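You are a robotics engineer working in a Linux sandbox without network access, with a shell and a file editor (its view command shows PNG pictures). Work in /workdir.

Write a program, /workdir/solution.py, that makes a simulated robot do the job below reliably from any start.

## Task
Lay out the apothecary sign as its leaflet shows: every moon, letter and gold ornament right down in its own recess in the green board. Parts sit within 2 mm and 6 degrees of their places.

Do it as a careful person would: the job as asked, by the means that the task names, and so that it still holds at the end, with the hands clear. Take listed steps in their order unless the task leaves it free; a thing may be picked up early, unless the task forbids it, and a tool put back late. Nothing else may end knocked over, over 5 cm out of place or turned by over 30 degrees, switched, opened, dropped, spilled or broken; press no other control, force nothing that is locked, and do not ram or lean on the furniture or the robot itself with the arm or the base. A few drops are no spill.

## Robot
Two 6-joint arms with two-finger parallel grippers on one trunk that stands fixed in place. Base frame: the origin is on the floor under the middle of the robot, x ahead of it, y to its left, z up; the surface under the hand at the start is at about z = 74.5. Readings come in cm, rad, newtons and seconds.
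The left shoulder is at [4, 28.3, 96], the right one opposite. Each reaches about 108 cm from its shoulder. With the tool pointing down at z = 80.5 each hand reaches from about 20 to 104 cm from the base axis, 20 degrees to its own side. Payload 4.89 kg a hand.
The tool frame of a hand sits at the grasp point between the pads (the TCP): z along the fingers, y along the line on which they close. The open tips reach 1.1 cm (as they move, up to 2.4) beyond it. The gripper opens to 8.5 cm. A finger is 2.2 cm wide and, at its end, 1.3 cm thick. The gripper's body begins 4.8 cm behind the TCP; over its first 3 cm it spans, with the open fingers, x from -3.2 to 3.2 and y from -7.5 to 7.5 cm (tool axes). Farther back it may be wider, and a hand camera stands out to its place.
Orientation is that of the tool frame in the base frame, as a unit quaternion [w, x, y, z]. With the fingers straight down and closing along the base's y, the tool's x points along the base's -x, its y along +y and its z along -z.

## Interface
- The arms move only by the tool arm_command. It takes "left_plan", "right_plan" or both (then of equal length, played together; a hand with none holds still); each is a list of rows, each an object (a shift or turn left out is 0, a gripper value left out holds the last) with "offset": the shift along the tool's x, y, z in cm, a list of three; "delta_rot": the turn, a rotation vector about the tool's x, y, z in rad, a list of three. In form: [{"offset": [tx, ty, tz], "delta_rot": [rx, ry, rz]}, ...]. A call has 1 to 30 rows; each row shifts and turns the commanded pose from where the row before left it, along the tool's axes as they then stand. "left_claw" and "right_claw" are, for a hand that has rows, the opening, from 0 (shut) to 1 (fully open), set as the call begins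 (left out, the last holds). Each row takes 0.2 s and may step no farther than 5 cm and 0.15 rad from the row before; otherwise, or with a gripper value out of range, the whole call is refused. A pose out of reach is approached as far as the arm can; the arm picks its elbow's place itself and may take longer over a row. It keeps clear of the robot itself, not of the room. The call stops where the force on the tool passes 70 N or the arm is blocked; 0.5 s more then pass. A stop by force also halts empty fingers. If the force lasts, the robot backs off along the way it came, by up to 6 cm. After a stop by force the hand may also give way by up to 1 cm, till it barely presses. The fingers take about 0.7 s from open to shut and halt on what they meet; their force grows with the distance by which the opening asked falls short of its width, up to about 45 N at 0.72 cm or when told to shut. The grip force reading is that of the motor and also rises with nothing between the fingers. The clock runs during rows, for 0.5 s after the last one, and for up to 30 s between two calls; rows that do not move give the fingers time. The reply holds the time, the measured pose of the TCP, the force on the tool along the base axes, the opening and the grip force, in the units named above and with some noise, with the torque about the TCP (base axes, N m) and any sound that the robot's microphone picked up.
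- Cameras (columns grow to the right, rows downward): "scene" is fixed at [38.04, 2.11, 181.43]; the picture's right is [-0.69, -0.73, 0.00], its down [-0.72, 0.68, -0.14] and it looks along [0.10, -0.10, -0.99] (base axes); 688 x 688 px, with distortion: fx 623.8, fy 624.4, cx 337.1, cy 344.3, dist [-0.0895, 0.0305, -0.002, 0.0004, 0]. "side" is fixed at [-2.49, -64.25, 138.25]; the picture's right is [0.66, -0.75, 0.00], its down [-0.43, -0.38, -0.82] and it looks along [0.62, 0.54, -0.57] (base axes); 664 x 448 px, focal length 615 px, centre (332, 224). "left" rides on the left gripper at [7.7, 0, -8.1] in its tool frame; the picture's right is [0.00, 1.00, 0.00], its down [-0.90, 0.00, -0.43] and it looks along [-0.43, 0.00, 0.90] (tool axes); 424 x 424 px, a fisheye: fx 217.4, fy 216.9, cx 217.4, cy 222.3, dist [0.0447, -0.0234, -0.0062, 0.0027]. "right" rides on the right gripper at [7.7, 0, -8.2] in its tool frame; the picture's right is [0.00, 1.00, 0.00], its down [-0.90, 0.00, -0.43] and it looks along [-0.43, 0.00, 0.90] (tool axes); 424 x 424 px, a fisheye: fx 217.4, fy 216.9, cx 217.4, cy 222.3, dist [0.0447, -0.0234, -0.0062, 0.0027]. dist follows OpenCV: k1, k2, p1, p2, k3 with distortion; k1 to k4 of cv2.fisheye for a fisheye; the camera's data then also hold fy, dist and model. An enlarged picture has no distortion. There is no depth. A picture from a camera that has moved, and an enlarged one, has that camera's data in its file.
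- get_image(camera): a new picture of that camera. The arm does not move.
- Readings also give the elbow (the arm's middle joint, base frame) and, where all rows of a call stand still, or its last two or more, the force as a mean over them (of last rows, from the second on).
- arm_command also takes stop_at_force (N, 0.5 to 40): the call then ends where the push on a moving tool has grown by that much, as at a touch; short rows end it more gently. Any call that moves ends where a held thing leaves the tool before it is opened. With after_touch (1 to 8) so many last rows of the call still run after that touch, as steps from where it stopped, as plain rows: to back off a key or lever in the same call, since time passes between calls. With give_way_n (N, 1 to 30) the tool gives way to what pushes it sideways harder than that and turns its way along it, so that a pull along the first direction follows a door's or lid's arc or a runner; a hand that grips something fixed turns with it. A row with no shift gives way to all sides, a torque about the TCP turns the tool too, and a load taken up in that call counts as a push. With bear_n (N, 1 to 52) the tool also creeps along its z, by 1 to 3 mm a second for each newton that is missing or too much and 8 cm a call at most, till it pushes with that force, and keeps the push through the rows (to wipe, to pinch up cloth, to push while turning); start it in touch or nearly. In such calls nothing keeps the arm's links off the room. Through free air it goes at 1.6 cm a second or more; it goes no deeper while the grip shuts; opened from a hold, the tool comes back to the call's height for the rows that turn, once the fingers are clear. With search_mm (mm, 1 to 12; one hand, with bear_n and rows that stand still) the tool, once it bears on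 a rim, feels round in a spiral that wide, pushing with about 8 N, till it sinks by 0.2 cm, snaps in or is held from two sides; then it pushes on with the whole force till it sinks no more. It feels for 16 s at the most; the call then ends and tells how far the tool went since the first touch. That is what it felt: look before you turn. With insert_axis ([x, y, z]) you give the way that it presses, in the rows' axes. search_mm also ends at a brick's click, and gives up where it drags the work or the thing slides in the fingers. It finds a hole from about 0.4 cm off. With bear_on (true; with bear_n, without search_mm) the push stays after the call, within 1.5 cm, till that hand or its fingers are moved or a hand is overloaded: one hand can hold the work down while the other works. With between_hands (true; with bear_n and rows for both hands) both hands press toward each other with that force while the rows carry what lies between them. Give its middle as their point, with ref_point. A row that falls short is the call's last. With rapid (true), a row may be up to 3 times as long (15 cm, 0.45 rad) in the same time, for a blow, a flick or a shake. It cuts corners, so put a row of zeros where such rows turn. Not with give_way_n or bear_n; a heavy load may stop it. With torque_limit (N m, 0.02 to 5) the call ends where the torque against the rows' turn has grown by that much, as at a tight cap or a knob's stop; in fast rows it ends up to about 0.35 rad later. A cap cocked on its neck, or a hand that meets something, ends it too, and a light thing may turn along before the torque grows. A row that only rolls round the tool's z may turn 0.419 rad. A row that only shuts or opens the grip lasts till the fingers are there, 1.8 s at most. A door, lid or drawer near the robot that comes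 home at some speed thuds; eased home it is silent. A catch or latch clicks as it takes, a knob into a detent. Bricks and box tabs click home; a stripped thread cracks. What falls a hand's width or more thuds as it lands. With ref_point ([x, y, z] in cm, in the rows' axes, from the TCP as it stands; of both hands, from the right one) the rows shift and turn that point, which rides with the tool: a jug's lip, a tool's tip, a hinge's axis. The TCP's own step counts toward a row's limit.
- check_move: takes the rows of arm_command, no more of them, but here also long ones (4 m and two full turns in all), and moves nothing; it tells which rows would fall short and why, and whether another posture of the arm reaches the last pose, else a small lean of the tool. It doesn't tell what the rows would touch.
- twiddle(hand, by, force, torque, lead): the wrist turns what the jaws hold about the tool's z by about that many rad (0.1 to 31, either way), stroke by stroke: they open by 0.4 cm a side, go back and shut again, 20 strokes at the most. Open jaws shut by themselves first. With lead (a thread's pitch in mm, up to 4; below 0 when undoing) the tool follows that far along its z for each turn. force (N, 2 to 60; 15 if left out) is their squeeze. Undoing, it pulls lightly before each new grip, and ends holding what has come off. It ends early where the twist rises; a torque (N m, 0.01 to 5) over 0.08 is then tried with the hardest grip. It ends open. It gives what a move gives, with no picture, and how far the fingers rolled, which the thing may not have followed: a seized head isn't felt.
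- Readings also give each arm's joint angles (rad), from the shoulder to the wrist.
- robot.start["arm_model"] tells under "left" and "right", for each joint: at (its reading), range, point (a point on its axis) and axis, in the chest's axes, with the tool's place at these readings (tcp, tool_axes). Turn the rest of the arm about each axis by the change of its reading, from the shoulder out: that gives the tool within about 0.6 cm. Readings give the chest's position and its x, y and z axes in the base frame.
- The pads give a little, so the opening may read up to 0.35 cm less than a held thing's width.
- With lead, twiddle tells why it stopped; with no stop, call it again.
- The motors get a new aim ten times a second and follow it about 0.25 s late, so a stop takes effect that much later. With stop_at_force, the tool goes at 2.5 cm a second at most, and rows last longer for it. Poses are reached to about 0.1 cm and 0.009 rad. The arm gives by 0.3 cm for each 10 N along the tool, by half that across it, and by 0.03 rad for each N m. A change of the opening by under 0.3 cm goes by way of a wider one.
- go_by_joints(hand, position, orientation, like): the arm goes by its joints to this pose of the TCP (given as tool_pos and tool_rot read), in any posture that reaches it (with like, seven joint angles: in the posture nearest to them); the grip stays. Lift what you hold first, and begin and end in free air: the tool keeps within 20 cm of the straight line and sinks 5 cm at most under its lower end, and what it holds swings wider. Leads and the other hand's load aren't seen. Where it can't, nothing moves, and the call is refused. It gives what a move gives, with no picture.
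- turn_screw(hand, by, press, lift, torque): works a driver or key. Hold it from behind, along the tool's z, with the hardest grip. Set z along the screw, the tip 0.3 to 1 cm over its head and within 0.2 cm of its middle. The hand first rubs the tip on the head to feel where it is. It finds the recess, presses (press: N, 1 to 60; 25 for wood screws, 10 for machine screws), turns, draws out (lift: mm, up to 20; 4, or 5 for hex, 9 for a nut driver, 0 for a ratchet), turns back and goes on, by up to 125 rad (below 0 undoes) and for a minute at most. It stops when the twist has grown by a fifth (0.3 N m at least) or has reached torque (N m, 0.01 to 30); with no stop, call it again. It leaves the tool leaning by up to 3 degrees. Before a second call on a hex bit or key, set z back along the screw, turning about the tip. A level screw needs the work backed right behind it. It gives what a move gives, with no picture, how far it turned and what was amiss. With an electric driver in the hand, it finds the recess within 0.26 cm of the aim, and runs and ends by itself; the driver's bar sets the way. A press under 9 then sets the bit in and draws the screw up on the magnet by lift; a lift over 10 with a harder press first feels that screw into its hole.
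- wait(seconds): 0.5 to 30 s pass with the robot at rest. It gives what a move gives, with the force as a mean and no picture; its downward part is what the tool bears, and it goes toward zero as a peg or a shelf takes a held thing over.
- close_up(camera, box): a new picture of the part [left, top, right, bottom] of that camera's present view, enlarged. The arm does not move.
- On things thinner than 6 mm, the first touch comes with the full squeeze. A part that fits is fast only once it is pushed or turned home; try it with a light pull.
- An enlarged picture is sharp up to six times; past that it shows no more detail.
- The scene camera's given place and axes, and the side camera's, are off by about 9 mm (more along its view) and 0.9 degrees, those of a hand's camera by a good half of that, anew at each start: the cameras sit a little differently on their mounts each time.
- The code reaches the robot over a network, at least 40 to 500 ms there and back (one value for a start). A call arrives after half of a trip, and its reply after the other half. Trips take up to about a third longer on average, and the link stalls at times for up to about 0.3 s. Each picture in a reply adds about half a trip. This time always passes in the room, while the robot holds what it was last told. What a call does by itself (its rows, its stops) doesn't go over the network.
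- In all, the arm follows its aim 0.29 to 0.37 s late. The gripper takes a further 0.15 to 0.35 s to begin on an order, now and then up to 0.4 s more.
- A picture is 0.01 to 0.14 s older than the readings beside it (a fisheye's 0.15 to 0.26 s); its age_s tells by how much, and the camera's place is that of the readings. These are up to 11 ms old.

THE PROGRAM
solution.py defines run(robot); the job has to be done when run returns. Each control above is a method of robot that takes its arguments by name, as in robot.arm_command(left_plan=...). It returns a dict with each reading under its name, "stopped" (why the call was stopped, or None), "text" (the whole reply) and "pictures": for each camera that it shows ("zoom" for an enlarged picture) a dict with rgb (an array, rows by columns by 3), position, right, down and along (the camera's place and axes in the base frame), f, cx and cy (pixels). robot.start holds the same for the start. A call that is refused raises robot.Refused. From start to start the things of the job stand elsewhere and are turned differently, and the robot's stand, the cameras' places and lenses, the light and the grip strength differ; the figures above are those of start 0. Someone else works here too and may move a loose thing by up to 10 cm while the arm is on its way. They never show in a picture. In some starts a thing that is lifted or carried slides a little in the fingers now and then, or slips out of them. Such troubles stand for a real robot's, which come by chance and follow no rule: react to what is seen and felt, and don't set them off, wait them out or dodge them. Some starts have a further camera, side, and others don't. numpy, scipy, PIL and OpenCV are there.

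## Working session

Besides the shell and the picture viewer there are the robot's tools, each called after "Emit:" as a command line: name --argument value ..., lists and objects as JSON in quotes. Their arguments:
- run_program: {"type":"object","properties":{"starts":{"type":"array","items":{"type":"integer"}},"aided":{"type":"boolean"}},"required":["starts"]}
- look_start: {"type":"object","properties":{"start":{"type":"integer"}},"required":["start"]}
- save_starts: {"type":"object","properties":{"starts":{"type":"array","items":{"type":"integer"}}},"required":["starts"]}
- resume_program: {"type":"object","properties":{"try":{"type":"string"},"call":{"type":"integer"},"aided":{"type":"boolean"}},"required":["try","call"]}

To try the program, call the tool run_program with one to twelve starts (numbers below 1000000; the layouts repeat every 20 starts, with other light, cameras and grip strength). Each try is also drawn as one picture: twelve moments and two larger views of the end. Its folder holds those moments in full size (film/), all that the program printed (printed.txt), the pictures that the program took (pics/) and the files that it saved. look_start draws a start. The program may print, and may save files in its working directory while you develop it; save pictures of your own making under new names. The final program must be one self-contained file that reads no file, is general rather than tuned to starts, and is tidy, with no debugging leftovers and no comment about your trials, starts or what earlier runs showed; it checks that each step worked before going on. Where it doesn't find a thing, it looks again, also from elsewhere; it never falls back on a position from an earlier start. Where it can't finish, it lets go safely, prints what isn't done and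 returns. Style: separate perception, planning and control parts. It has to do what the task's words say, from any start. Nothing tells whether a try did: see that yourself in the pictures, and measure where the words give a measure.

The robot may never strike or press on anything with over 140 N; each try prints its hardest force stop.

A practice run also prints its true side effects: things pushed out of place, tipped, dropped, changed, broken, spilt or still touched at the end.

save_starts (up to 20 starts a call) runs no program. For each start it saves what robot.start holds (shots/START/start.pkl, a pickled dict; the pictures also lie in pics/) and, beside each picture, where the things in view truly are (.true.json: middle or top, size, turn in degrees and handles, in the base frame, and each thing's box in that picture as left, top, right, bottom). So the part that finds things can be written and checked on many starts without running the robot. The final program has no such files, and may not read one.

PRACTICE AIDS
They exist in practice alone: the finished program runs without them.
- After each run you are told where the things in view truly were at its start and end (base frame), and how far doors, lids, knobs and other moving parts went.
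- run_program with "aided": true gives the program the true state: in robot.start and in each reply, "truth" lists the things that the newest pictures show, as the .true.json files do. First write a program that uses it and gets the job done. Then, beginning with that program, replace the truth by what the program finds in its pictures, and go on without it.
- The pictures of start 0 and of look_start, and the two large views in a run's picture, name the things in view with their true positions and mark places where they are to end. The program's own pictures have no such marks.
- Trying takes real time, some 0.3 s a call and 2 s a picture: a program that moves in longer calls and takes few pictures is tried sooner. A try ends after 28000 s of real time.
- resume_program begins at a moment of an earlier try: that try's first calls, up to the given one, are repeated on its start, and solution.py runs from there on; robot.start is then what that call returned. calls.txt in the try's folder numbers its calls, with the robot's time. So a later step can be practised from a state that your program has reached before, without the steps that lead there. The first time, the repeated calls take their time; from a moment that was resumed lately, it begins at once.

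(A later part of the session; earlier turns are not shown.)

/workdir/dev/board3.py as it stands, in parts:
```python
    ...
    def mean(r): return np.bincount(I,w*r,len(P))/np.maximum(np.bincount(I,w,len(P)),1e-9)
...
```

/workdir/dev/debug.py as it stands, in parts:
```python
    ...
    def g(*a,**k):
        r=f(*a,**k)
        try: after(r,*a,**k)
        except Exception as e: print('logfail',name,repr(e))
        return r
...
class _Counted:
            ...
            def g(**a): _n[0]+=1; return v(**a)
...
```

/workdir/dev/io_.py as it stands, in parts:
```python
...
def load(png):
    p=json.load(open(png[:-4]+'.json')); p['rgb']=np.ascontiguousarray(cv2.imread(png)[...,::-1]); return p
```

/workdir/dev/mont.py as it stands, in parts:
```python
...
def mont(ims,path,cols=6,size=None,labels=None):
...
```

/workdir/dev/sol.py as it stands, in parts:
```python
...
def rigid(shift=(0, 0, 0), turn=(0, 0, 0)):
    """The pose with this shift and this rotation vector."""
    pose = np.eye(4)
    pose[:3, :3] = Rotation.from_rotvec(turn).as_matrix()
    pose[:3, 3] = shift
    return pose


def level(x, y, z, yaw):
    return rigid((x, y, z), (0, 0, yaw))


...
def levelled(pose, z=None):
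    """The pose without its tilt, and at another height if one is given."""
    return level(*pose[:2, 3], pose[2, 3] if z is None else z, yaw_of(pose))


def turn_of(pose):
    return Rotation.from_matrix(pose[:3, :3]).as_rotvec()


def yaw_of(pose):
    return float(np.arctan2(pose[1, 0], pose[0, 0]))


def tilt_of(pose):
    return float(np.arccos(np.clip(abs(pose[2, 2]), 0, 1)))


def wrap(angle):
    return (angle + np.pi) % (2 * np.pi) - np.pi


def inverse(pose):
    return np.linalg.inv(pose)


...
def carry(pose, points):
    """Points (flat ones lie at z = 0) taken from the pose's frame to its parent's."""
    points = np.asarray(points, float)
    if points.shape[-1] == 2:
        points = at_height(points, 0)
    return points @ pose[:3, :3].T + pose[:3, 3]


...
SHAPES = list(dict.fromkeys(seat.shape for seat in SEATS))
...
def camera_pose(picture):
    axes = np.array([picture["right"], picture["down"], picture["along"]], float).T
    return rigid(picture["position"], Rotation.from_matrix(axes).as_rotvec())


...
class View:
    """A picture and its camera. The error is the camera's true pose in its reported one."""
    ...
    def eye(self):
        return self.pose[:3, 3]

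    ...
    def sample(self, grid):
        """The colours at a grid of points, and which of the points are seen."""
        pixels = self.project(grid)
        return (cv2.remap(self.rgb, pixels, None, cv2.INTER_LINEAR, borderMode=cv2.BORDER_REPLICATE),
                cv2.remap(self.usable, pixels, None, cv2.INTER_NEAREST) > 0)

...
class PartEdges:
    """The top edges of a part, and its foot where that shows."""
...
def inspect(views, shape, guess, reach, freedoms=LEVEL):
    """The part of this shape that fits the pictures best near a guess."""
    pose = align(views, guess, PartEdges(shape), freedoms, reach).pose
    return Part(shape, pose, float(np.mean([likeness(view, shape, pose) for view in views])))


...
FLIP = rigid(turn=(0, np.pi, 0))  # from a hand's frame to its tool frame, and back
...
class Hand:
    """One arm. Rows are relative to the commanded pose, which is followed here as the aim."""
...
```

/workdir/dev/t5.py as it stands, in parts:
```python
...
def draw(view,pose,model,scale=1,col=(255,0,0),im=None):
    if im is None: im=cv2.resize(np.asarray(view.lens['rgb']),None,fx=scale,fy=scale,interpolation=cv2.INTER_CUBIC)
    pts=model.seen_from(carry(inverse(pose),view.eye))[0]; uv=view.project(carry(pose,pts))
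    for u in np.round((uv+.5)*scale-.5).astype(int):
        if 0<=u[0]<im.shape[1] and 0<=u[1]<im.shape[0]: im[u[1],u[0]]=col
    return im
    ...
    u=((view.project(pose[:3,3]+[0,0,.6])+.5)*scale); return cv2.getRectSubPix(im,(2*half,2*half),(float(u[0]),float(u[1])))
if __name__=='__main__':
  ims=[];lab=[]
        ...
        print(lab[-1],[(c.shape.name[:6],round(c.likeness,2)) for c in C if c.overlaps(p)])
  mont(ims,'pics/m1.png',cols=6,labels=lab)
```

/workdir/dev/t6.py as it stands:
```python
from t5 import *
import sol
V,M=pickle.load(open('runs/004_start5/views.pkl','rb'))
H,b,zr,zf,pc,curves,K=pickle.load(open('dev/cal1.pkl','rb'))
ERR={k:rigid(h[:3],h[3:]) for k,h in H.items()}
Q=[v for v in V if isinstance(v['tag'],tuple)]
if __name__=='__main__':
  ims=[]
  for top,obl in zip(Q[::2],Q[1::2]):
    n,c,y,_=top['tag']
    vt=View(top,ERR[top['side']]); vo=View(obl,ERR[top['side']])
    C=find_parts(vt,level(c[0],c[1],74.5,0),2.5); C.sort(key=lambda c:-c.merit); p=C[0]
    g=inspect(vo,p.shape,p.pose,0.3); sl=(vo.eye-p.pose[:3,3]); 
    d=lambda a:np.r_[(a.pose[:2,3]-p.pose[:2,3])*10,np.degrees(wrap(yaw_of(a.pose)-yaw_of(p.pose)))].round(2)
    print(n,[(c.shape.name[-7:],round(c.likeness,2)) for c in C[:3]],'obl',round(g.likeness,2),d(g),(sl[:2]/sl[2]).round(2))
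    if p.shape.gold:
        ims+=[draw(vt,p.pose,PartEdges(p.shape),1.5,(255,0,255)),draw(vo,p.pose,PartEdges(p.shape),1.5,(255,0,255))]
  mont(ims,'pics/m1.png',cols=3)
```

```bash
cd /workdir; cat > dev/rl.py <<'E'
# run log access: pictures by call number
from t5 import *
import re,sol
np.set_printoptions(suppress=True,precision=2,linewidth=200)
class Run:
    def __init__(s,name):
        s.dir='runs/'+name
        calls=[int(l.split()[0]) for l in open(s.dir+'/calls.txt') if 'close_up' in l or 'get_image' in l]
        pics=sorted([f for f in glob.glob(s.dir+'/pics/*.png') if '/000_' not in f],key=lambda f:int(f.split('/')[-1].split('_')[0]))
        s.pic=dict(zip(calls,pics)); s.lines=[l.rstrip() for l in open(s.dir+'/printed.txt') if l.startswith('[')]
    def view(s,n,err=np.eye(4)): return View(load(s.pic[n]),err)
def P(t):
    m=re.search(r'\((\S+) (\S+) (\S+) y(\S+) t(\S+)\)',t); x,y,z,a,_=map(float,m.groups()); return level(x,y,z,np.radians(a))
def pp(T): return '(%.2f %.2f %.2f y%.1f t%.1f)'%(*T[:3,3],np.degrees(yaw_of(T)),np.degrees(tilt_of(T)))
BY={s.name:s for s in SHAPES}
E
cat > dev/t10.py <<'E'
from rl import *
r=Run('007_start5')
ERR={'left':rigid((.3,.15,1.04),np.radians((-.17,-.24,-.05))),'right':rigid((-.14,.1,.31),np.radians((.25,-.34,.27)))}
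st=pickle.load(open('shots/5/start.pkl','rb'))
class R0: start=st
MOUNT={k:Hand(R0,k).mount for k in ERR}
HOLDS={}
for l in r.lines:
    n=int(l[1:l.index(']')])
    if 'PLAN' in l: shape=BY[l[l.index('PLAN')+5:l.index('(')-1]]; side='left' if ' left g(' in l else 'right'
    if ' hold ' in l: HOLDS[n]=(shape,side,P(l))
if __name__=='__main__':
    ims=[];lab=[]
    for n in map(int,sys.argv[1:]):
        shape,side,h=HOLDS[n]; v=r.view(n,ERR[side]); T=v.reported@inverse(MOUNT[side])@h
        im=draw(v,T,PartEdges(shape),1,(255,0,255)); ims.append(cv2.resize(im,(500,int(500*im.shape[0]/im.shape[1])))); lab.append(f'{n} {v.rgb.shape}')
    mont(ims,'pics/m1.png',cols=3,labels=lab)
E
python3 dev/t10.py 121 192 327 510 743 1483
```

```text
Traceback (most recent call last):
  File "/workdir/dev/t10.py", line 15, in <module>
    shape,side,h=HOLDS[n]; v=r.view(n,ERR[side]); T=v.reported@inverse(MOUNT[side])@h
                 ~~~~~^^^
KeyError: 327
```

View /workdir/pics/m1.png

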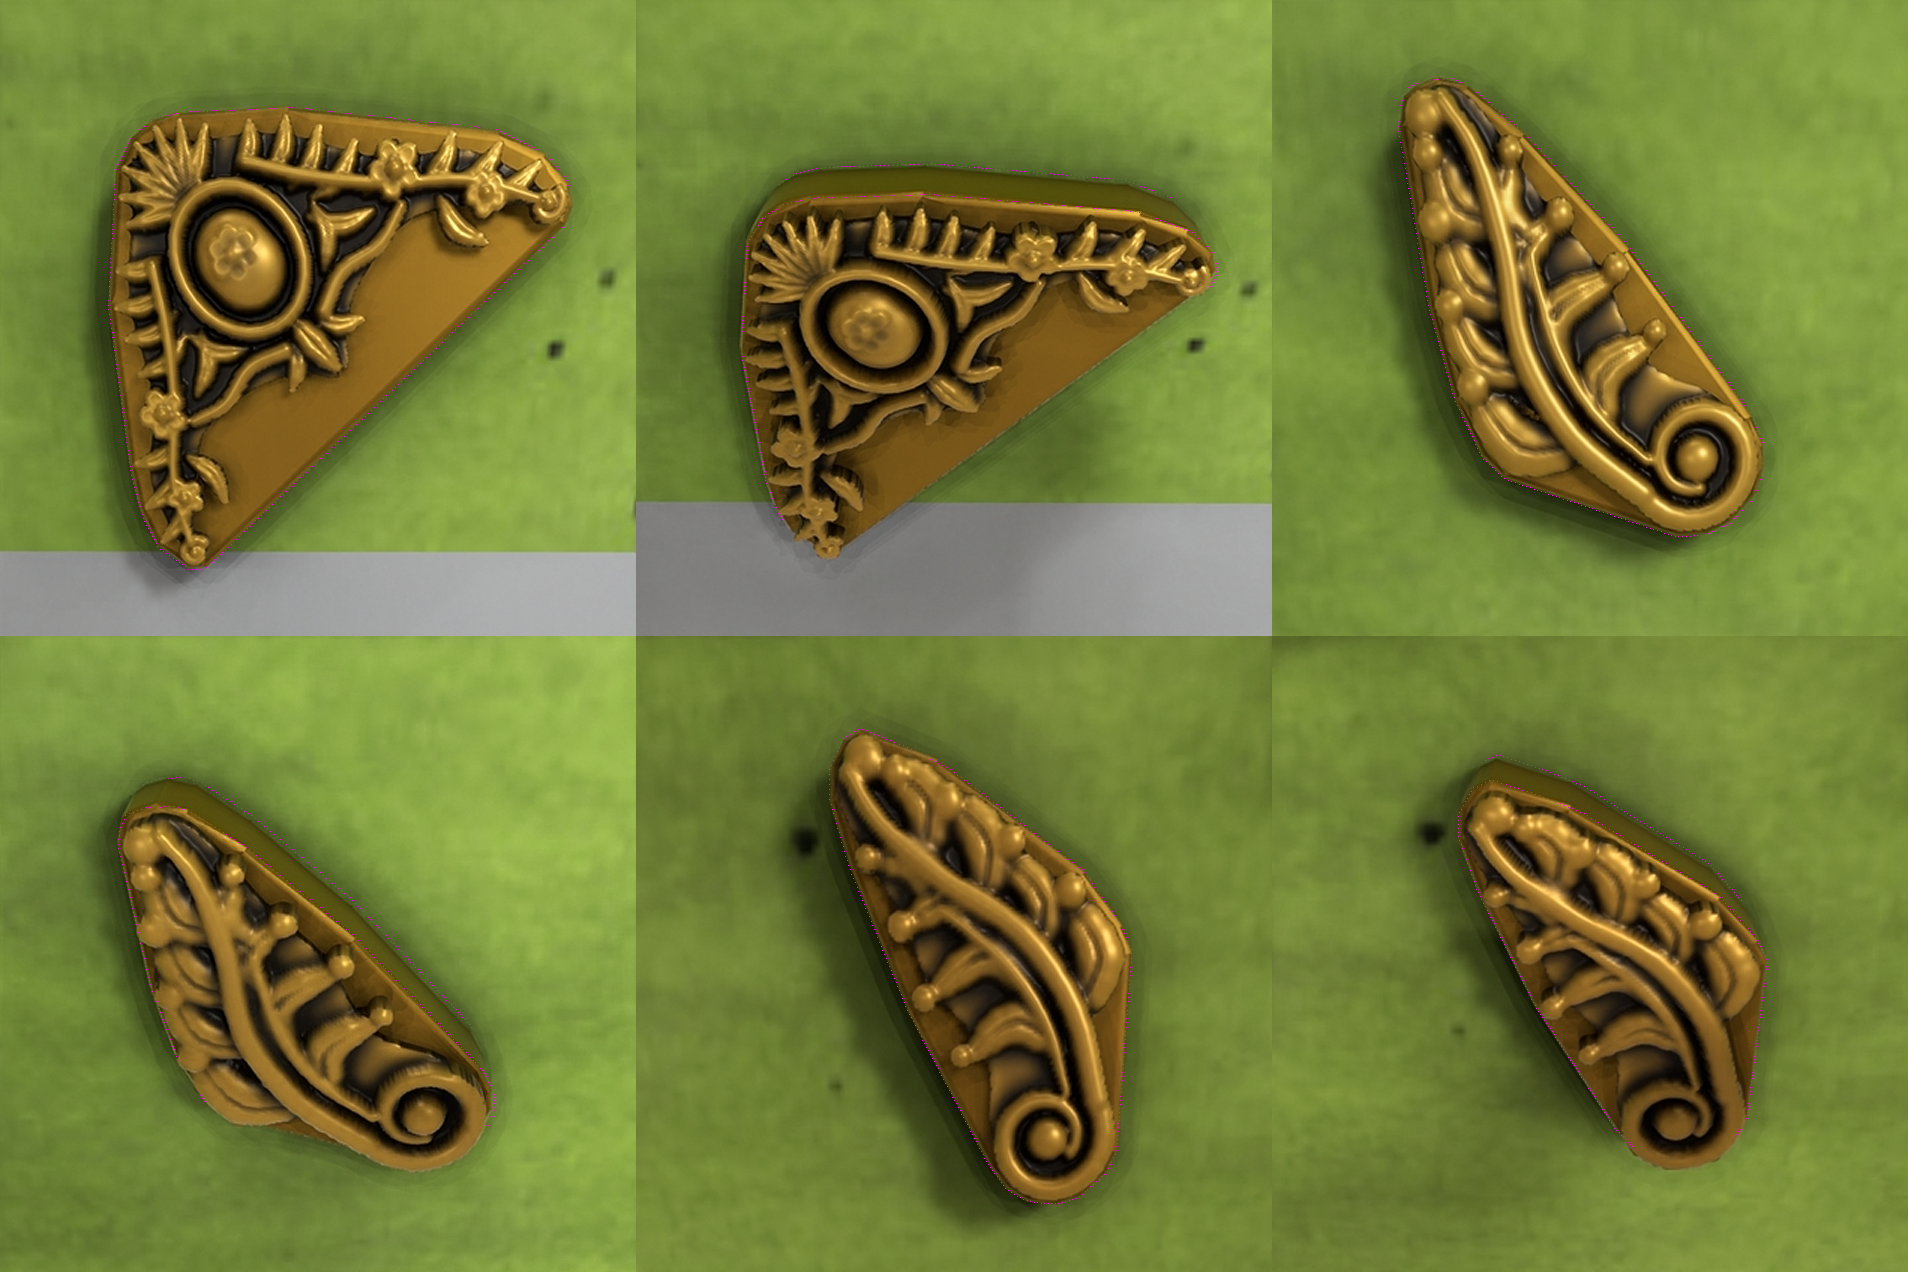

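```bash
cd /workdir; python3 dev/t10.py 121 192 330 510 743 1483
```

```text
(no output)
```

View /workdir/pics/m1.png

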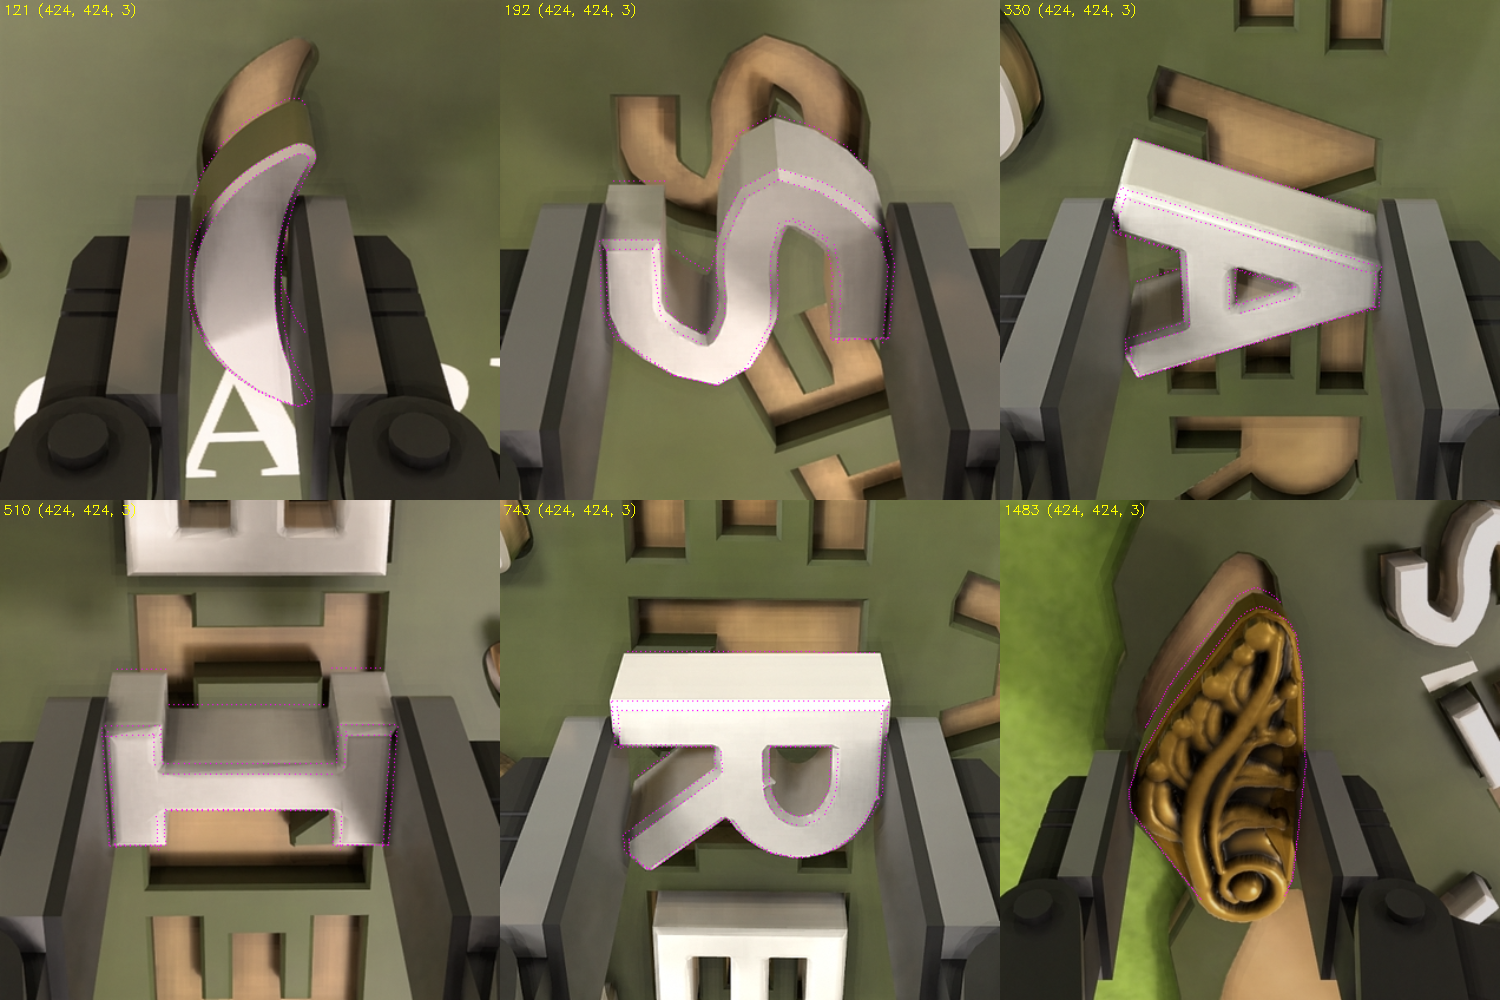

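```bash
cd /workdir; cat > dev/t11.py <<'E'
from t10 import *
from t6 import ERR as E4
ims=[];lab=[]
for n in (330,743,510,51,104):
  shape,side,h=HOLDS[n]
  for EE in (ERR,E4):
    v=r.view(n,EE[side]); H=v.reported@inverse(MOUNT[side])
    y=np.arange(-3.5,3.501,0.01); z=np.arange(-2.8,0,0.01)
    g=np.stack([np.full((len(z),len(y)),-1.1),*np.meshgrid(y,z)],-1)
    c,_=v.sample(carry(H,g)); c=c.astype(np.uint8)
    prof=c[100:160].mean((0,2)); d=np.abs(gaussian_filter1d(prof,1.5,order=1)); pk=[i for i in range(2,len(d)-2) if d[i]==d[max(i-6,0):i+7].max() and d[i]>2.5]
    print(n,side,y[pk].round(2))
    if EE is ERR: c[:,350]=(255,0,0); ims.append(c); lab.append(n)
mont(ims,'pics/m1.png',cols=2,labels=lab)
print(MOUNT['left'])
E
python3 dev/t11.py
```

```text
330 left [-2.17 -1.66 -1.5  -1.4  -1.28  1.5   1.61  1.77  1.93  2.43]
330 left [-2.2  -1.69 -1.53 -1.44 -1.32  1.58  1.73  1.89  2.4 ]
743 left [-2.18 -1.67 -1.52 -1.43 -0.28  0.28  0.36  1.09  1.68  1.78  1.94  2.44]
743 left [-2.21 -1.71 -1.55 -1.46 -0.32  0.24  0.32  1.05  1.64  1.74  1.9   2.4 ]
510 right [-1.7  -1.55 -1.39 -0.85 -0.69  0.83  1.04  1.54  1.72  1.88  2.38]
510 right [-1.73 -1.58 -1.49 -1.41 -0.88 -0.72  0.8   1.02  1.51  1.7   1.86  2.36]
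51 right [-1.63 -1.13 -0.89 -0.79  0.91  1.12  1.31  1.81  2.95]
51 right [-1.66 -1.15 -0.93 -0.82  0.88  1.1   1.28  1.79  2.91]
104 left [-1.   -0.49 -0.25 -0.14  0.4   0.76  1.26]
104 left [-1.03 -0.53 -0.28 -0.17  0.37  0.72  1.23]
[[-0.    0.9   0.43 -7.74]
 [ 1.    0.    0.    0.09]
 [ 0.    0.43 -0.9   8.24]
 [ 0.    0.    0.    1.  ]]
```

View /workdir/pics/m1.png

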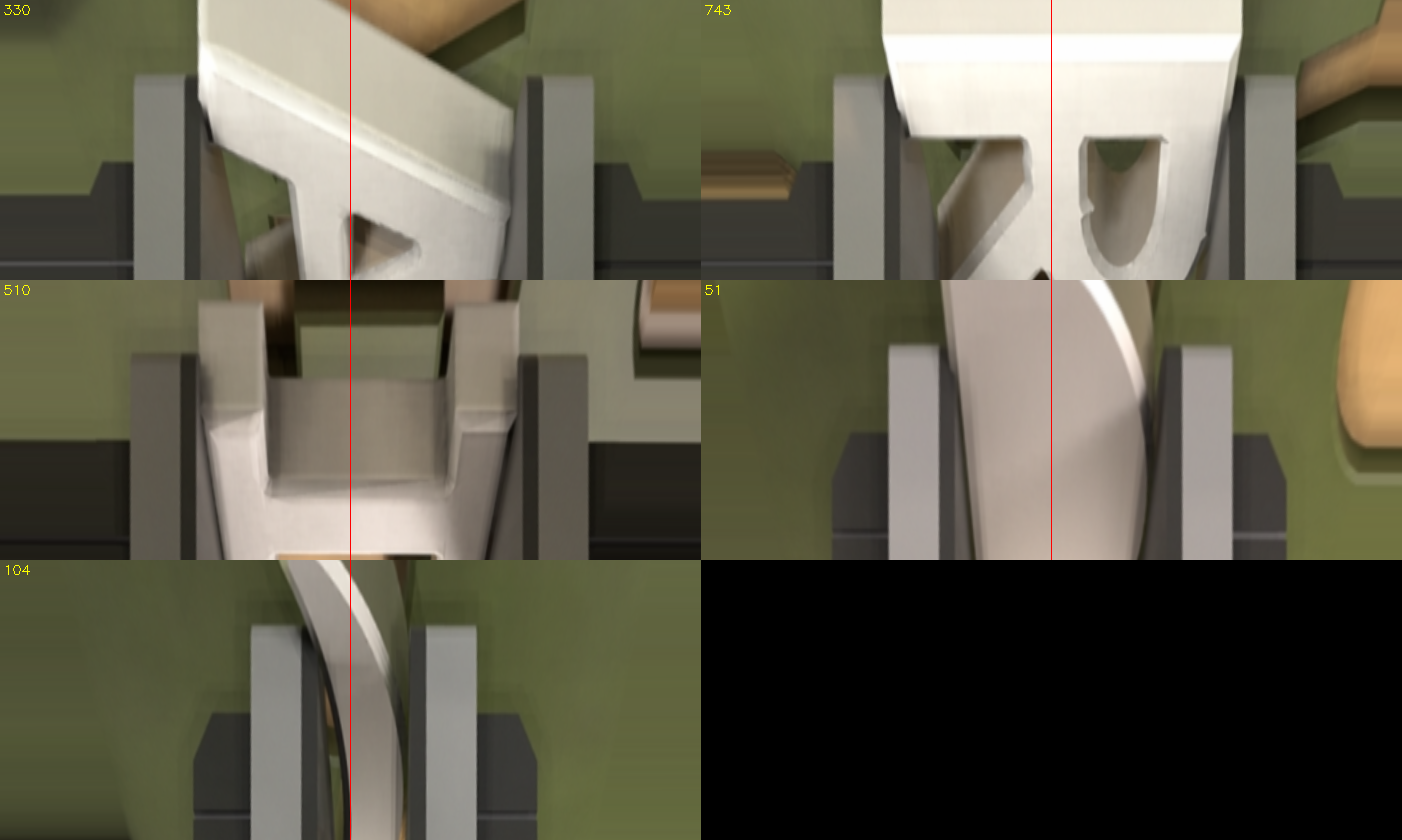

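```bash
cd /workdir; cat > dev/t12.py <<'E'
from rl import *
np.set_printoptions(suppress=True,precision=3,linewidth=200)
for s in range(0,20,2):
    st=pickle.load(open(f'shots/{s}/start.pkl','rb'))
    class R0: start=st
    print(s,*[(Hand(R0,k).mount[:3,3],(turn_of(Hand(R0,k).mount)*57.3).round(2)) for k in('left','right')])
print({k:v for k,v in st.items() if 'left' in k}); print({k:v for k,v in st['pictures']['left'].items() if k!='rgb'})
V,M=pickle.load(open('runs/004_start5/views.pkl','rb')); print(V[0].keys(), type(M), len(M), M[0] if len(M) else '')
E
python3 dev/t12.py 2>&1 | sed 's/array//g' | cut -c1-900
```

```text
0 (([-7.72, -0.09,  8.19]), ([113.13, 113.08,  25.68])) (([-7.73, -0.05,  8.15]), ([113.13, 113.1 ,  25.65]))
2 (([-7.774, -0.05 ,  8.246]), ([113.17, 113.14,  25.57])) (([-7.75,  0.  ,  8.13]), ([113.05, 113.16,  25.63]))
4 (([-7.63, -0.04,  8.22]), ([113.2 , 113.16,  25.56])) (([-7.65, -0.03,  8.15]), ([113.21, 113.2 ,  25.54]))
6 (([-7.63, -0.03,  8.21]), ([113.08, 113.16,  25.48])) (([-7.65 , -0.024,  8.12 ]), ([113.06, 113.1 ,  25.47]))
8 (([-7.63, -0.01,  8.21]), ([113.21, 113.14,  25.46])) (([-7.66,  0.  ,  8.14]), ([113.2 , 113.16,  25.49]))
10 (([-7.65, -0.07,  8.22]), ([113.1 , 113.14,  25.67])) (([-7.7 , -0.07,  8.13]), ([113.1 , 113.12,  25.7 ]))
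12 (([-7.75,  0.01,  8.23]), ([113.28, 113.05,  25.6 ])) (([-7.72,  0.02,  8.13]), ([113.27, 113.04,  25.66]))
14 (([-7.71,  0.06,  8.21]), ([113.2, 113.1,  25.6])) (([-7.67,  0.03,  8.13]), ([113.18, 113.09,  25.61]))
16 (([-7.67,  0.05,  8.2 ]), ([113.09, 113.21,  25.5 ])) (([-7.69,  0.06,  8.14]), ([113.06, 113.22,  25.53]))
18 (([-7.72, -0.07,  8.22]), ([113.12, 113.2 ,  25.52])) (([-7.73, -0.06,  8.14]), ([113.12, 113.17,  25.54]))
{'left_tool_pos': [56.03, 26.3, 105.93], 'left_tool_rot': [0.0, 0.0, 1.0, 0.0], 'left_ft_force': [-0.7, 0.5, 0.8], 'left_torque': [0.01, 0.01, -0.01], 'left_gripper_width': 8.49, 'left_gripper_force': 0.0, 'left_joint angles': [0.045, 0.056, 0.0, 1.728, 1.784, 1.571, 0.045], 'left_elbow': [8.11, 41.16, 138.19]}
{'position': ([ 48.31,  26.23, 114.15]), 'right': ([-0.   ,  1.   , -0.001]), 'down': ([0.903, 0.001, 0.43 ]), 'along': ([ 0.43 , -0.001, -0.903]), 'f': 217.4, 'cx': 217.4, 'cy': 222.3, 'fy': 216.9, 'dist': ([ 0.045, -0.023, -0.006,  0.003]), 'model': 'fisheye', 'age_s': 0.216}
Traceback (most recent call last):
  File "/workdir/dev/t12.py", line 8, in <module>
    V,M=pickle.load(open('runs/004_start5/views.pkl','rb')); print(V[0].keys(), type(M), len(M), M[0] if len(M) else '')
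                                                                                                 ~^^^
KeyError: 0
```

```bash
cd /workdir; cat > dev/t12.py <<'E'
from rl import *
np.set_printoptions(suppress=True,precision=3,linewidth=200)
V,M=pickle.load(open('runs/004_start5/views.pkl','rb')); print(V[0].keys(), {k:np.shape(v) for k,v in M.items()})
print({k:v for k,v in V[3].items() if k!='rgb'})
E
python3 dev/t12.py 2>&1 | sed 's/array//g' | cut -c1-1200; grep -n "views.pkl" -B25 runs/004_start5/solution.py | tail -60 | cut -c1-200; ls runs/004_start5 runs/005_start5
```

```text
Traceback (most recent call last):
AttributeError: 'tuple' object has no attribute 'shape'

During handling of the above exception, another exception occurred:

Traceback (most recent call last):
  File "/workdir/dev/t12.py", line 3, in <module>
    V,M=pickle.load(open('runs/004_start5/views.pkl','rb')); print(V[0].keys(), {k:np.shape(v) for k,v in M.items()})
                                                                                   ~~~~~~~~^^^
ValueError: setting an  element with a sequence. The requested  has an inhomogeneous shape after 2 dimensions. The detected shape was (2, 3) + inhomogeneous part.
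63-        for yaw,h,off in [(0,24,(0,0)),(0,15,(-3,5)),(0,15,(-3,-5)),(1.2,20,(0,0)),(2.3,20,(0,0)),(-1.2,20,(0,0)),(-2.3,20,(0,0))]:
64-            X=B+[off[0]-3,off[1],0]
65-            H.cam_at(X+[0,0,h],yaw); add(H.zoom(X,h*0.4),'cal')
66-        for yaw in (0,1.5,-1.5):
67-            X=B+[-3,0,0]; d=Rot.from_rotvec([0,0,yaw]).apply([-7.7,0,13.])
68-            H.cam_at(X+d,yaw); add(H.zoom(X,4.),'cal')
69-        for tilt in (0.4,-0.4):
70-            X=B+[-3,0,0]; R=down(0)@Rot.from_rotvec([0,tilt,0]).as_matrix()
71-            H.cam_at(X-R@[-3,0,20],0,tilt); add(H.zoom(X,7.),'cal')
72-    def partviews(H,sel):
73-        for n,c,y in sel:
74-            X=np.array([c[0],c[1],75.8]); half=4.3 if n in('crest','scroll l','gold scroll') else 2.6
75-            H.cam_at(X+[0,0,17],0); add(H.zoom(X,half),(n,c,y,'top'))
76-            H.cam_at(X+[-7.7,0,12],0); add(H.zoom(X-[0,0,.5],half+.4),(n,c,y,'obl'))
77-    partviews(L,[p for p in parts if p[1][1]>0])
78-    calib(L)
79-    for i,x in enumerate([56,63,70,76]):
80-        ys=[-15,-7.5,0,7.5,15]
81-        for y in (ys if i%2 else ys[::-1]):
82-            X=np.array([x,y-2.5,75.6])
83-            if x==76 and abs(y)>10: continue
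84-            L.cam_at(X+[-0,0,15] if x<76 else X+[-3,0,15],0); add(L.zoom(X,4.5),'grid')
85-    L.go([45,45,100],0)
86-    partviews(Rr,[p for p in parts if p[1][1]<0])
87-    calib(Rr)
88:    pickle.dump((views,{'left':(L.mp,L.mR),'right':(Rr.mp,Rr.mR)}),open('views.pkl','wb'))
runs/004_start5:
calls.txt
film
film.png
pics
printed.txt
solution.py
views.pkl

runs/005_start5:
calls.txt
film
film.png
pics
printed.txt
solution.py
```

```bash
cd /workdir; cat > dev/t12.py <<'E'
from rl import *
np.set_printoptions(suppress=True,precision=3,linewidth=200)
V,M=pickle.load(open('runs/004_start5/views.pkl','rb')); print(V[0].keys())
print({k:v for k,v in V[3].items() if k!='rgb'})
E
python3 dev/t12.py 2>&1 | sed 's/array//g' | cut -c1-1200; sed -n 1,61p runs/004_start5/solution.py | cut -c1-220 | grep -nE "pose|mp|mR|views|def " | head -30; head -c 1500 runs/004_start5/printed.txt
```

```text
dict_keys(['position', 'right', 'down', 'along', 'f', 'cx', 'cy', 'age_s', 'rgb', 'tool', 'side', 'q', 'target', 'tag'])
{'position': ([41.55, 18.98, 87.93]), 'right': ([-0.001,  1.   ,  0.001]), 'down': ([0.903, 0.001, 0.43 ]), 'along': ([ 0.43 ,  0.002, -0.903]), 'f': 1015.0, 'cx': 213.9, 'cy': 115.8, 'age_s': 0.198, 'tool': (([49.22, 18.9 , 79.73]), ([[-1.,  0.,  0.],
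       [ 0.,  1.,  0.],
       [ 0.,  0., -1.]])), 'side': 'left', 'q': [0.213, 0.349, 0.0, 2.178, 2.525, 1.571, 0.213], 'target': ([49.2, 19. , 75.3]), 'tag': ('thick crescent moon', [49.2, 19.0, 75.1], -2.0, 'obl')}
1:import numpy as np, cv2, pickle
2:from scipy.spatial.transform import Rotation as Rot
3:def project(p, X):
16:def down(yaw): return Rot.from_rotvec([0,0,yaw]).as_matrix()@np.diag([-1.,1,-1])
18:    def __init__(s,robot,side):
22:        p,Rt=s.pose(); s.mR=Rt.T@R; s.mp=Rt.T@(s.lens['position']-p)
23:    def pose(s):
26:    def go(s,p,yaw,tilt=0.,claw=None,step=3.,**kw):
27:        p0,R0=s.pose(); p=np.array(p,float)
42:    def cam_at(s,c,yaw,tilt=0.):
44:        s.go(np.array(c)-R@s.mp,yaw,tilt); s.st=s.r.wait(seconds=0.7)
45:    def zoom(s,X,half):
46:        p,R=s.pose(); C=R@s.mR
47:        cam=dict(s.lens,position=p+R@s.mp,right=C[:,0],down=C[:,1],along=C[:,2])
54:def run(robot):
57:    views=[]
58:    def add(z,tag): z['tag']=tag; views.append(z)
```

```bash
cd /workdir; cat > dev/t12.py <<'E'
from rl import *
np.set_printoptions(suppress=True,precision=3,linewidth=200)
V,M=pickle.load(open('runs/004_start5/views.pkl','rb'))
for v in [v for v in V if v['tag']=='cal' or (isinstance(v['tag'],tuple) and v['tag'][3]=='obl')]:
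    T=np.eye(4); T[:3,3],T[:3,:3]=v['tool']; T=T@FLIP
    m=inverse(T)@camera_pose(v)
    if v is V[1]: m0=m
    print(v['side'][0],pp(T),m[:3,3],turn_of(m@inverse(m0))*57.3)
E
python3 dev/t12.py 2>&1 | sed 's/array//g' | cut -c1-1200
```

```text
l (58.30 35.20 79.63 y0.0 t0.0) [-7.69  0.08  8.23] [ 0. -0. -0.]
l (49.22 18.90 79.73 y0.0 t0.0) [-7.67  0.08  8.2 ] [-0.005 -0.018  0.035]
l (64.80 28.69 79.58 y0.0 t0.0) [-7.69  0.07  8.25] [-0.013 -0.013  0.018]
l (70.50 30.92 79.44 y0.0 t0.0) [-7.7   0.1   8.23] [-0.015 -0.013  0.027]
l (61.58 21.36 79.58 y0.0 t0.0) [-7.69  0.07  8.21] [-0.005 -0.018  0.011]
l (64.41 34.55 79.53 y0.0 t0.0) [-7.73  0.07  8.23] [-0.011 -0.018  0.007]
l (53.57 29.46 79.50 y0.0 t0.0) [-7.71  0.1   8.24] [-0.005 -0.031  0.008]
l (81.59 25.66 79.44 y0.0 t0.0) [-7.69  0.05  8.23] [ 0.006 -0.005  0.016]
l (68.84 20.90 79.68 y0.0 t0.0) [-7.71  0.05  8.21] [-0.005 -0.013  0.011]
l (71.38 -2.56 91.37 y0.0 t0.0) [-7.69  0.08  8.23] [-0.013 -0.026  0.018]
l (68.35 2.40 82.32 y0.0 t0.0) [-7.69  0.08  8.24] [ 0.    -0.008  0.036]
l (68.32 -7.62 82.37 y0.0 t0.0) [-7.69  0.07  8.23] [-0.008 -0.005  0.007]
l (66.55 4.60 87.24 y68.8 t0.3) [-7.625  0.04   8.207] [-0.029 -0.08  -0.004]
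l (58.40 3.39 87.47 y131.6 t0.0) [-7.627 -0.037  8.22 ] [-0.073 -0.132  0.014]
l (66.35 -9.76 87.45 y-68.9 t0.2) [-7.768  0.024  8.246] [-0.1    0.092 -0.01 ]
l (58.37 -8.14 87.41 y-131.6 t0.0) [-7.752 -0.048  8.21 ] [-0.127 -0.026 -0.033]
l (63.66 -2.60 80.35 y-0.0 t0.3) [-7.693  0.064  8.229] [-0.014 -0.011 -0.017]
l (63.67 -2.51 80.39 y85.5 t0.3) [-7.625  0.022  8.222] [-0.052 -0.128  0.088]
l (63.51 -2.56 80.39 y-85.5 t0.3) [-7.761 -0.001  8.22 ] [-0.193  0.034  0.085]
l (72.46 -2.59 84.64 y0.0 t22.7) [-7.72   0.06   8.204] [0.022 0.005 0.035]
l (63.32 -2.61 88.16 y-0.0 t22.8) [-7.669  0.056  8.222] [-0.054  0.028  0.024]
r (54.95 -36.69 79.72 y-0.0 t0.3) [-7.674  0.022  8.125] [ 0.009 -0.012  0.002]
r (60.54 -43.01 79.69 y-0.0 t0.3) [-7.66   0.059  8.17 ] [-0.095 -0.043  0.003]
r (58.71 -25.53 79.64 y-0.1 t0.1) [-7.65   0.058  8.14 ] [-0.016  0.02   0.064]
r (47.74 -34.11 79.63 y0.3 t0.1) [-7.64  0.06  8.15] [0.    0.018 0.082]
r (67.09 -35.52 79.69 y-0.1 t0.3) [-7.658  0.032  8.131] [ 0.005 -0.004  0.037]
r (69.87 -24.90 79.69 y-0.1 t0.4) [-7.679  0.047  8.144] [-0.017 -0.044  0.   ]
r (49.12 -26.86 79.70 y-0.1 t0.3) [-7.674  0.042  8.156] [0.031 0.051 0.019]
r (74.05 -32.10 79.73 y0.3 t0.3) [-7.636  0.043  8.155] [0.039 0.05  0.074]
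r (71.35 -2.60 91.38 y-0.1 t0.1) [-7.66   0.061  8.15 ] [0.019 0.021 0.013]
r (68.25 2.47 82.48 y-0.1 t0.1) [-7.68   0.071  8.12 ] [0.03  0.021 0.006]
r (68.33 -7.59 82.45 y-0.1 t0.4) [-7.676  0.036  8.115] [ 0.069 -0.064  0.065]
r (66.39 4.74 87.46 y69.0 t0.4) [-7.652 -0.018  8.107] [-0.06  -0.197  0.059]
r (58.42 3.20 87.51 y131.8 t0.2) [-7.645 -0.051  8.13 ] [-0.114 -0.093 -0.006]
r (66.37 -9.63 87.48 y-68.9 t0.2) [-7.734  0.001  8.136] [0.033 0.051 0.001]
r (58.49 -8.22 87.38 y-131.5 t0.3) [-7.727 -0.029  8.148] [-0.198 -0.001 -0.032]
r (63.58 -2.55 80.47 y-0.5 t0.4) [-7.69   0.071  8.134] [-0.075  0.074 -0.001]
r (63.64 -2.51 80.40 y85.9 t0.1) [-7.631  0.002  8.159] [-0.048 -0.107  0.025]
r (63.63 -2.50 80.41 y-85.8 t0.6) [-7.744  0.028  8.127] [-0.116  0.071 -0.031]
r (72.49 -2.57 84.65 y0.1 t23.3) [-7.676  0.041  8.158] [ 0.006 -0.086  0.078]
r (63.33 -2.58 88.27 y-0.2 t22.8) [-7.686  0.063  8.132] [ 0.041 -0.008 -0.114]
```

```bash
cd /workdir; cat > dev/t13.py <<'E'
# nadir vs in-grip pose, run 007
from t10 import *
from t6 import ERR as E4
M={'left':MOUNT['left'].copy(),'right':MOUNT['right'].copy()}; M['left'][:2,3]=(-7.69,0); M['right'][:2,3]=(-7.68,0)
CASES=[]
prev=None
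for l in r.lines:
    n=int(l[1:l.index(']')])
    if 'PLAN' in l: prev=(n,P(l),P(l[l.index(' g('):])) if '74.43' in l and n in r.pic else None
    if ' hold ' in l and prev:
        if n-prev[0]==5: CASES.append((prev[0],n,*HOLDS[n][:2],prev[1],prev[2],[k for k in HOLDS if k==n+4]))
        prev=None
if __name__=='__main__':
  D=[]
  for n0,n1,shape,side,p,g,n2 in CASES:
    v0=r.view(n0,E4[side]); v1=r.view(n1,E4[side]); p=levelled(p,74.52)
    a=inspect([v0],shape,p,0.3); H=v1.reported@inverse(M[side]); ex=inverse(H)@a.pose
    b=inspect([v1],shape,a.pose,0.4); h=inverse(H)@b.pose; f=lambda h:np.r_[(h[:2,3]-ex[:2,3])*10,np.degrees(wrap(yaw_of(h)-yaw_of(ex)))].round(1)
    s=''
    if n2:
        v2=r.view(n2[0],E4[side]); H2=v2.reported@inverse(M[side]); c=inspect([v2],shape,H2@h,0.4); s=f(inverse(H2)@c.pose)
    print(n1,side[0],shape.name[-8:],'y off',round((ex@g)[1,3]*10,1),'d',f(h),round(b.likeness,2),s)
E
python3 dev/t13.py
```

```text
47 r alf moon y off -0.2 d [0.4 0.3 0.9] 0.64 [0.4 0.4 0.9]
63 r ous moon y off -0.3 d [0.1 0.5 0.4] 0.69 [0.  0.4 0.6]
80 l ull moon y off -0.7 d [-0.2  0.8  1.6] 0.75 [-0.3  0.8  1.2]
100 l crescent y off -1.5 d [0.7 1.7 1.8] 0.5 [0.7 1.6 1.5]
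117 r crescent y off -0.2 d [ 0.2  0.2 -0.1] 0.52 [ 0.3  0.1 -0.4]
154 r crescent y off -0.3 d [0.  0.5 0.4] 0.48 [0.  0.5 0.1]
171 l crescent y off 0.6 d [-0.1 -0.4  0.8] 0.62 [-0.1 -0.4  0.6]
188 r letter S y off -0.8 d [-0.8  0.9 -0.4] 0.58 [-0.7  0.8 -0.6]
215 r letter A y off -0.7 d [ 0.4  0.8 -0.4] 0.42 [ 0.4  0.7 -0.2]
258 l letter A y off -0.2 d [0.1 0.4 0. ] 0.63 [ 0.1  0.4 -0.1]
294 l letter A y off -1.1 d [ 0.3  1.  -0.3] 0.49 [ 0.2  1.  -0.1]
326 l letter A y off 0.5 d [-0.2 -0.3  0.2] 0.62 [-0.1 -0.3  0.1]
362 l letter A y off -0.5 d [ 0.2  0.4 -0.2] 0.5 [0.3 0.4 0.1]
394 l letter A y off 0.1 d [-0.4  0.  -0.4] 0.62 [-1.1  0.2 -0.3]
427 r letter E y off -1.2 d [ 0.3  1.4 -0.1] 0.53 [ 0.3  1.3 -0.2]
459 r letter E y off -0.3 d [-0.2  0.4 -0.1] 0.64 [-0.3  0.4 -0.3]
490 r letter I y off -0.7 d [ 0.3  0.9 -0.3] 0.46 [-0.7  0.8 -0.3]
506 r letter I y off 0.2 d [ 0.2 -0.1 -0.2] 0.49 [ 0.2 -0.1 -0.1]
542 r letter I y off -0.1 d [-0.3  0.2 -0.2] 0.49 [-0.3  0.2 -0.2]
577 r letter I y off -0.3 d [0.4 0.5 0.4] 0.65 [0.6 0.5 0.4]
648 r letter I y off 0.0 d [-0.2  0.1  0. ] 0.54 [-0.1  0.1 -0.2]
670 r letter I y off 0.0 d [ 1.   0.1 -0.2] 0.51 [-0.1  0.  -0.2]
686 r letter I y off -0.1 d [-0.1  0.1  0.2] 0.5 [-0.1  0.1  0.1]
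739 l letter R y off -1.3 d [-0.4  1.5 -0.2] 0.64 [-0.5  1.4 -0.1]
776 r letter R y off -0.3 d [-0.1  0.4 -0.3] 0.57 [-0.1  0.3 -0.6]
793 l letter E y off -0.8 d [-0.5  0.8  0.8] 0.62 [-0.4  0.8  0.7]
825 l letter E y off 0.0 d [ 0.  -0.   0.2] 0.69 [ 0.2  0.1 -0. ]
845 l letter F y off -1.2 d [0.8 1.2 1.2] 0.34 [0.8 1.3 1.1]
877 l letter F y off -0.6 d [-0.3  0.6  0.1] 0.35 [-0.3  0.6  0.2]
909 l letter F y off -1.1 d [ 0.   1.2 -0.2] 0.33 [ 0.   1.2 -0.2]
941 l letter F y off -1.0 d [-0.5  1.1 -0.1] 0.32 
983 l letter A y off -1.1 d [ 0.5  1.  -1.4] 0.5 [ 0.6  1.  -1.1]
1156 r letter A y off -0.4 d [ 1.   0.4 -1.8] 0.43 [ 1.   0.3 -1.3]
1294 r d scroll y off 0.9 d [ 1.  -1.   0.3] 0.72 [ 0.7 -1.   0.1]
1326 l d scroll y off -1.2 d [ 0.4  1.4 -0.6] 0.67 [-0.   1.3 -0.6]
1358 l d scroll y off -0.4 d [ 0.1  0.4 -0.2] 0.66 [-0.3  0.3 -0.2]
1390 l d scroll y off -0.2 d [ 0.6  0.3 -0.1] 0.65 
1402 l d scroll y off -0.5 d [ 0.3  0.6 -0. ] 0.66 [-1.  -0.1  0.2]
1417 l d scroll y off -0.8 d [0.3 0.9 0. ] 0.65 [-1.3  0.4 -0.8]
1432 l d scroll y off -0.7 d [0.4 0.7 0. ] 0.66 [-0.   0.7  0. ]
1456 l d scroll y off -0.8 d [ 0.1  1.4 -0.1] 0.63 [-0.2  1.5  0. ]
1479 r d scroll y off -0.6 d [0.2 1.4 0. ] 0.61 [-0.   1.3 -0.2]
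1501 r d scroll y off 0.1 d [-0.4  0.6  0. ] 0.6 [-0.6  0.5 -0.1]
1523 r d scroll y off -0.2 d [ 0.1  0.9 -0. ] 0.59 [-0.1  0.9 -0.1]
1545 r d scroll y off -1.2 d [-0.4  1.8 -0.1] 0.6 [-0.7  1.8 -0.2]
1567 r d scroll y off 0.1 d [ 0.1  0.7 -0.3] 0.61 [-0.2  0.7 -0.4]
1588 r d scroll y off -0.1 d [-0.   0.7 -0.1] 0.61 [-0.3  0.7 -0.2]
1609 r d scroll y off 0.4 d [-0.2  0.3  0.1] 0.59 [-0.4  0.3  0. ]
1631 r d scroll y off -0.6 d [0.1 1.3 0.1] 0.59 [-0.1  1.3 -0.1]
1653 r d scroll y off -0.7 d [-0.1  1.5  0.3] 0.61 [-0.4  1.4  0.1]
```

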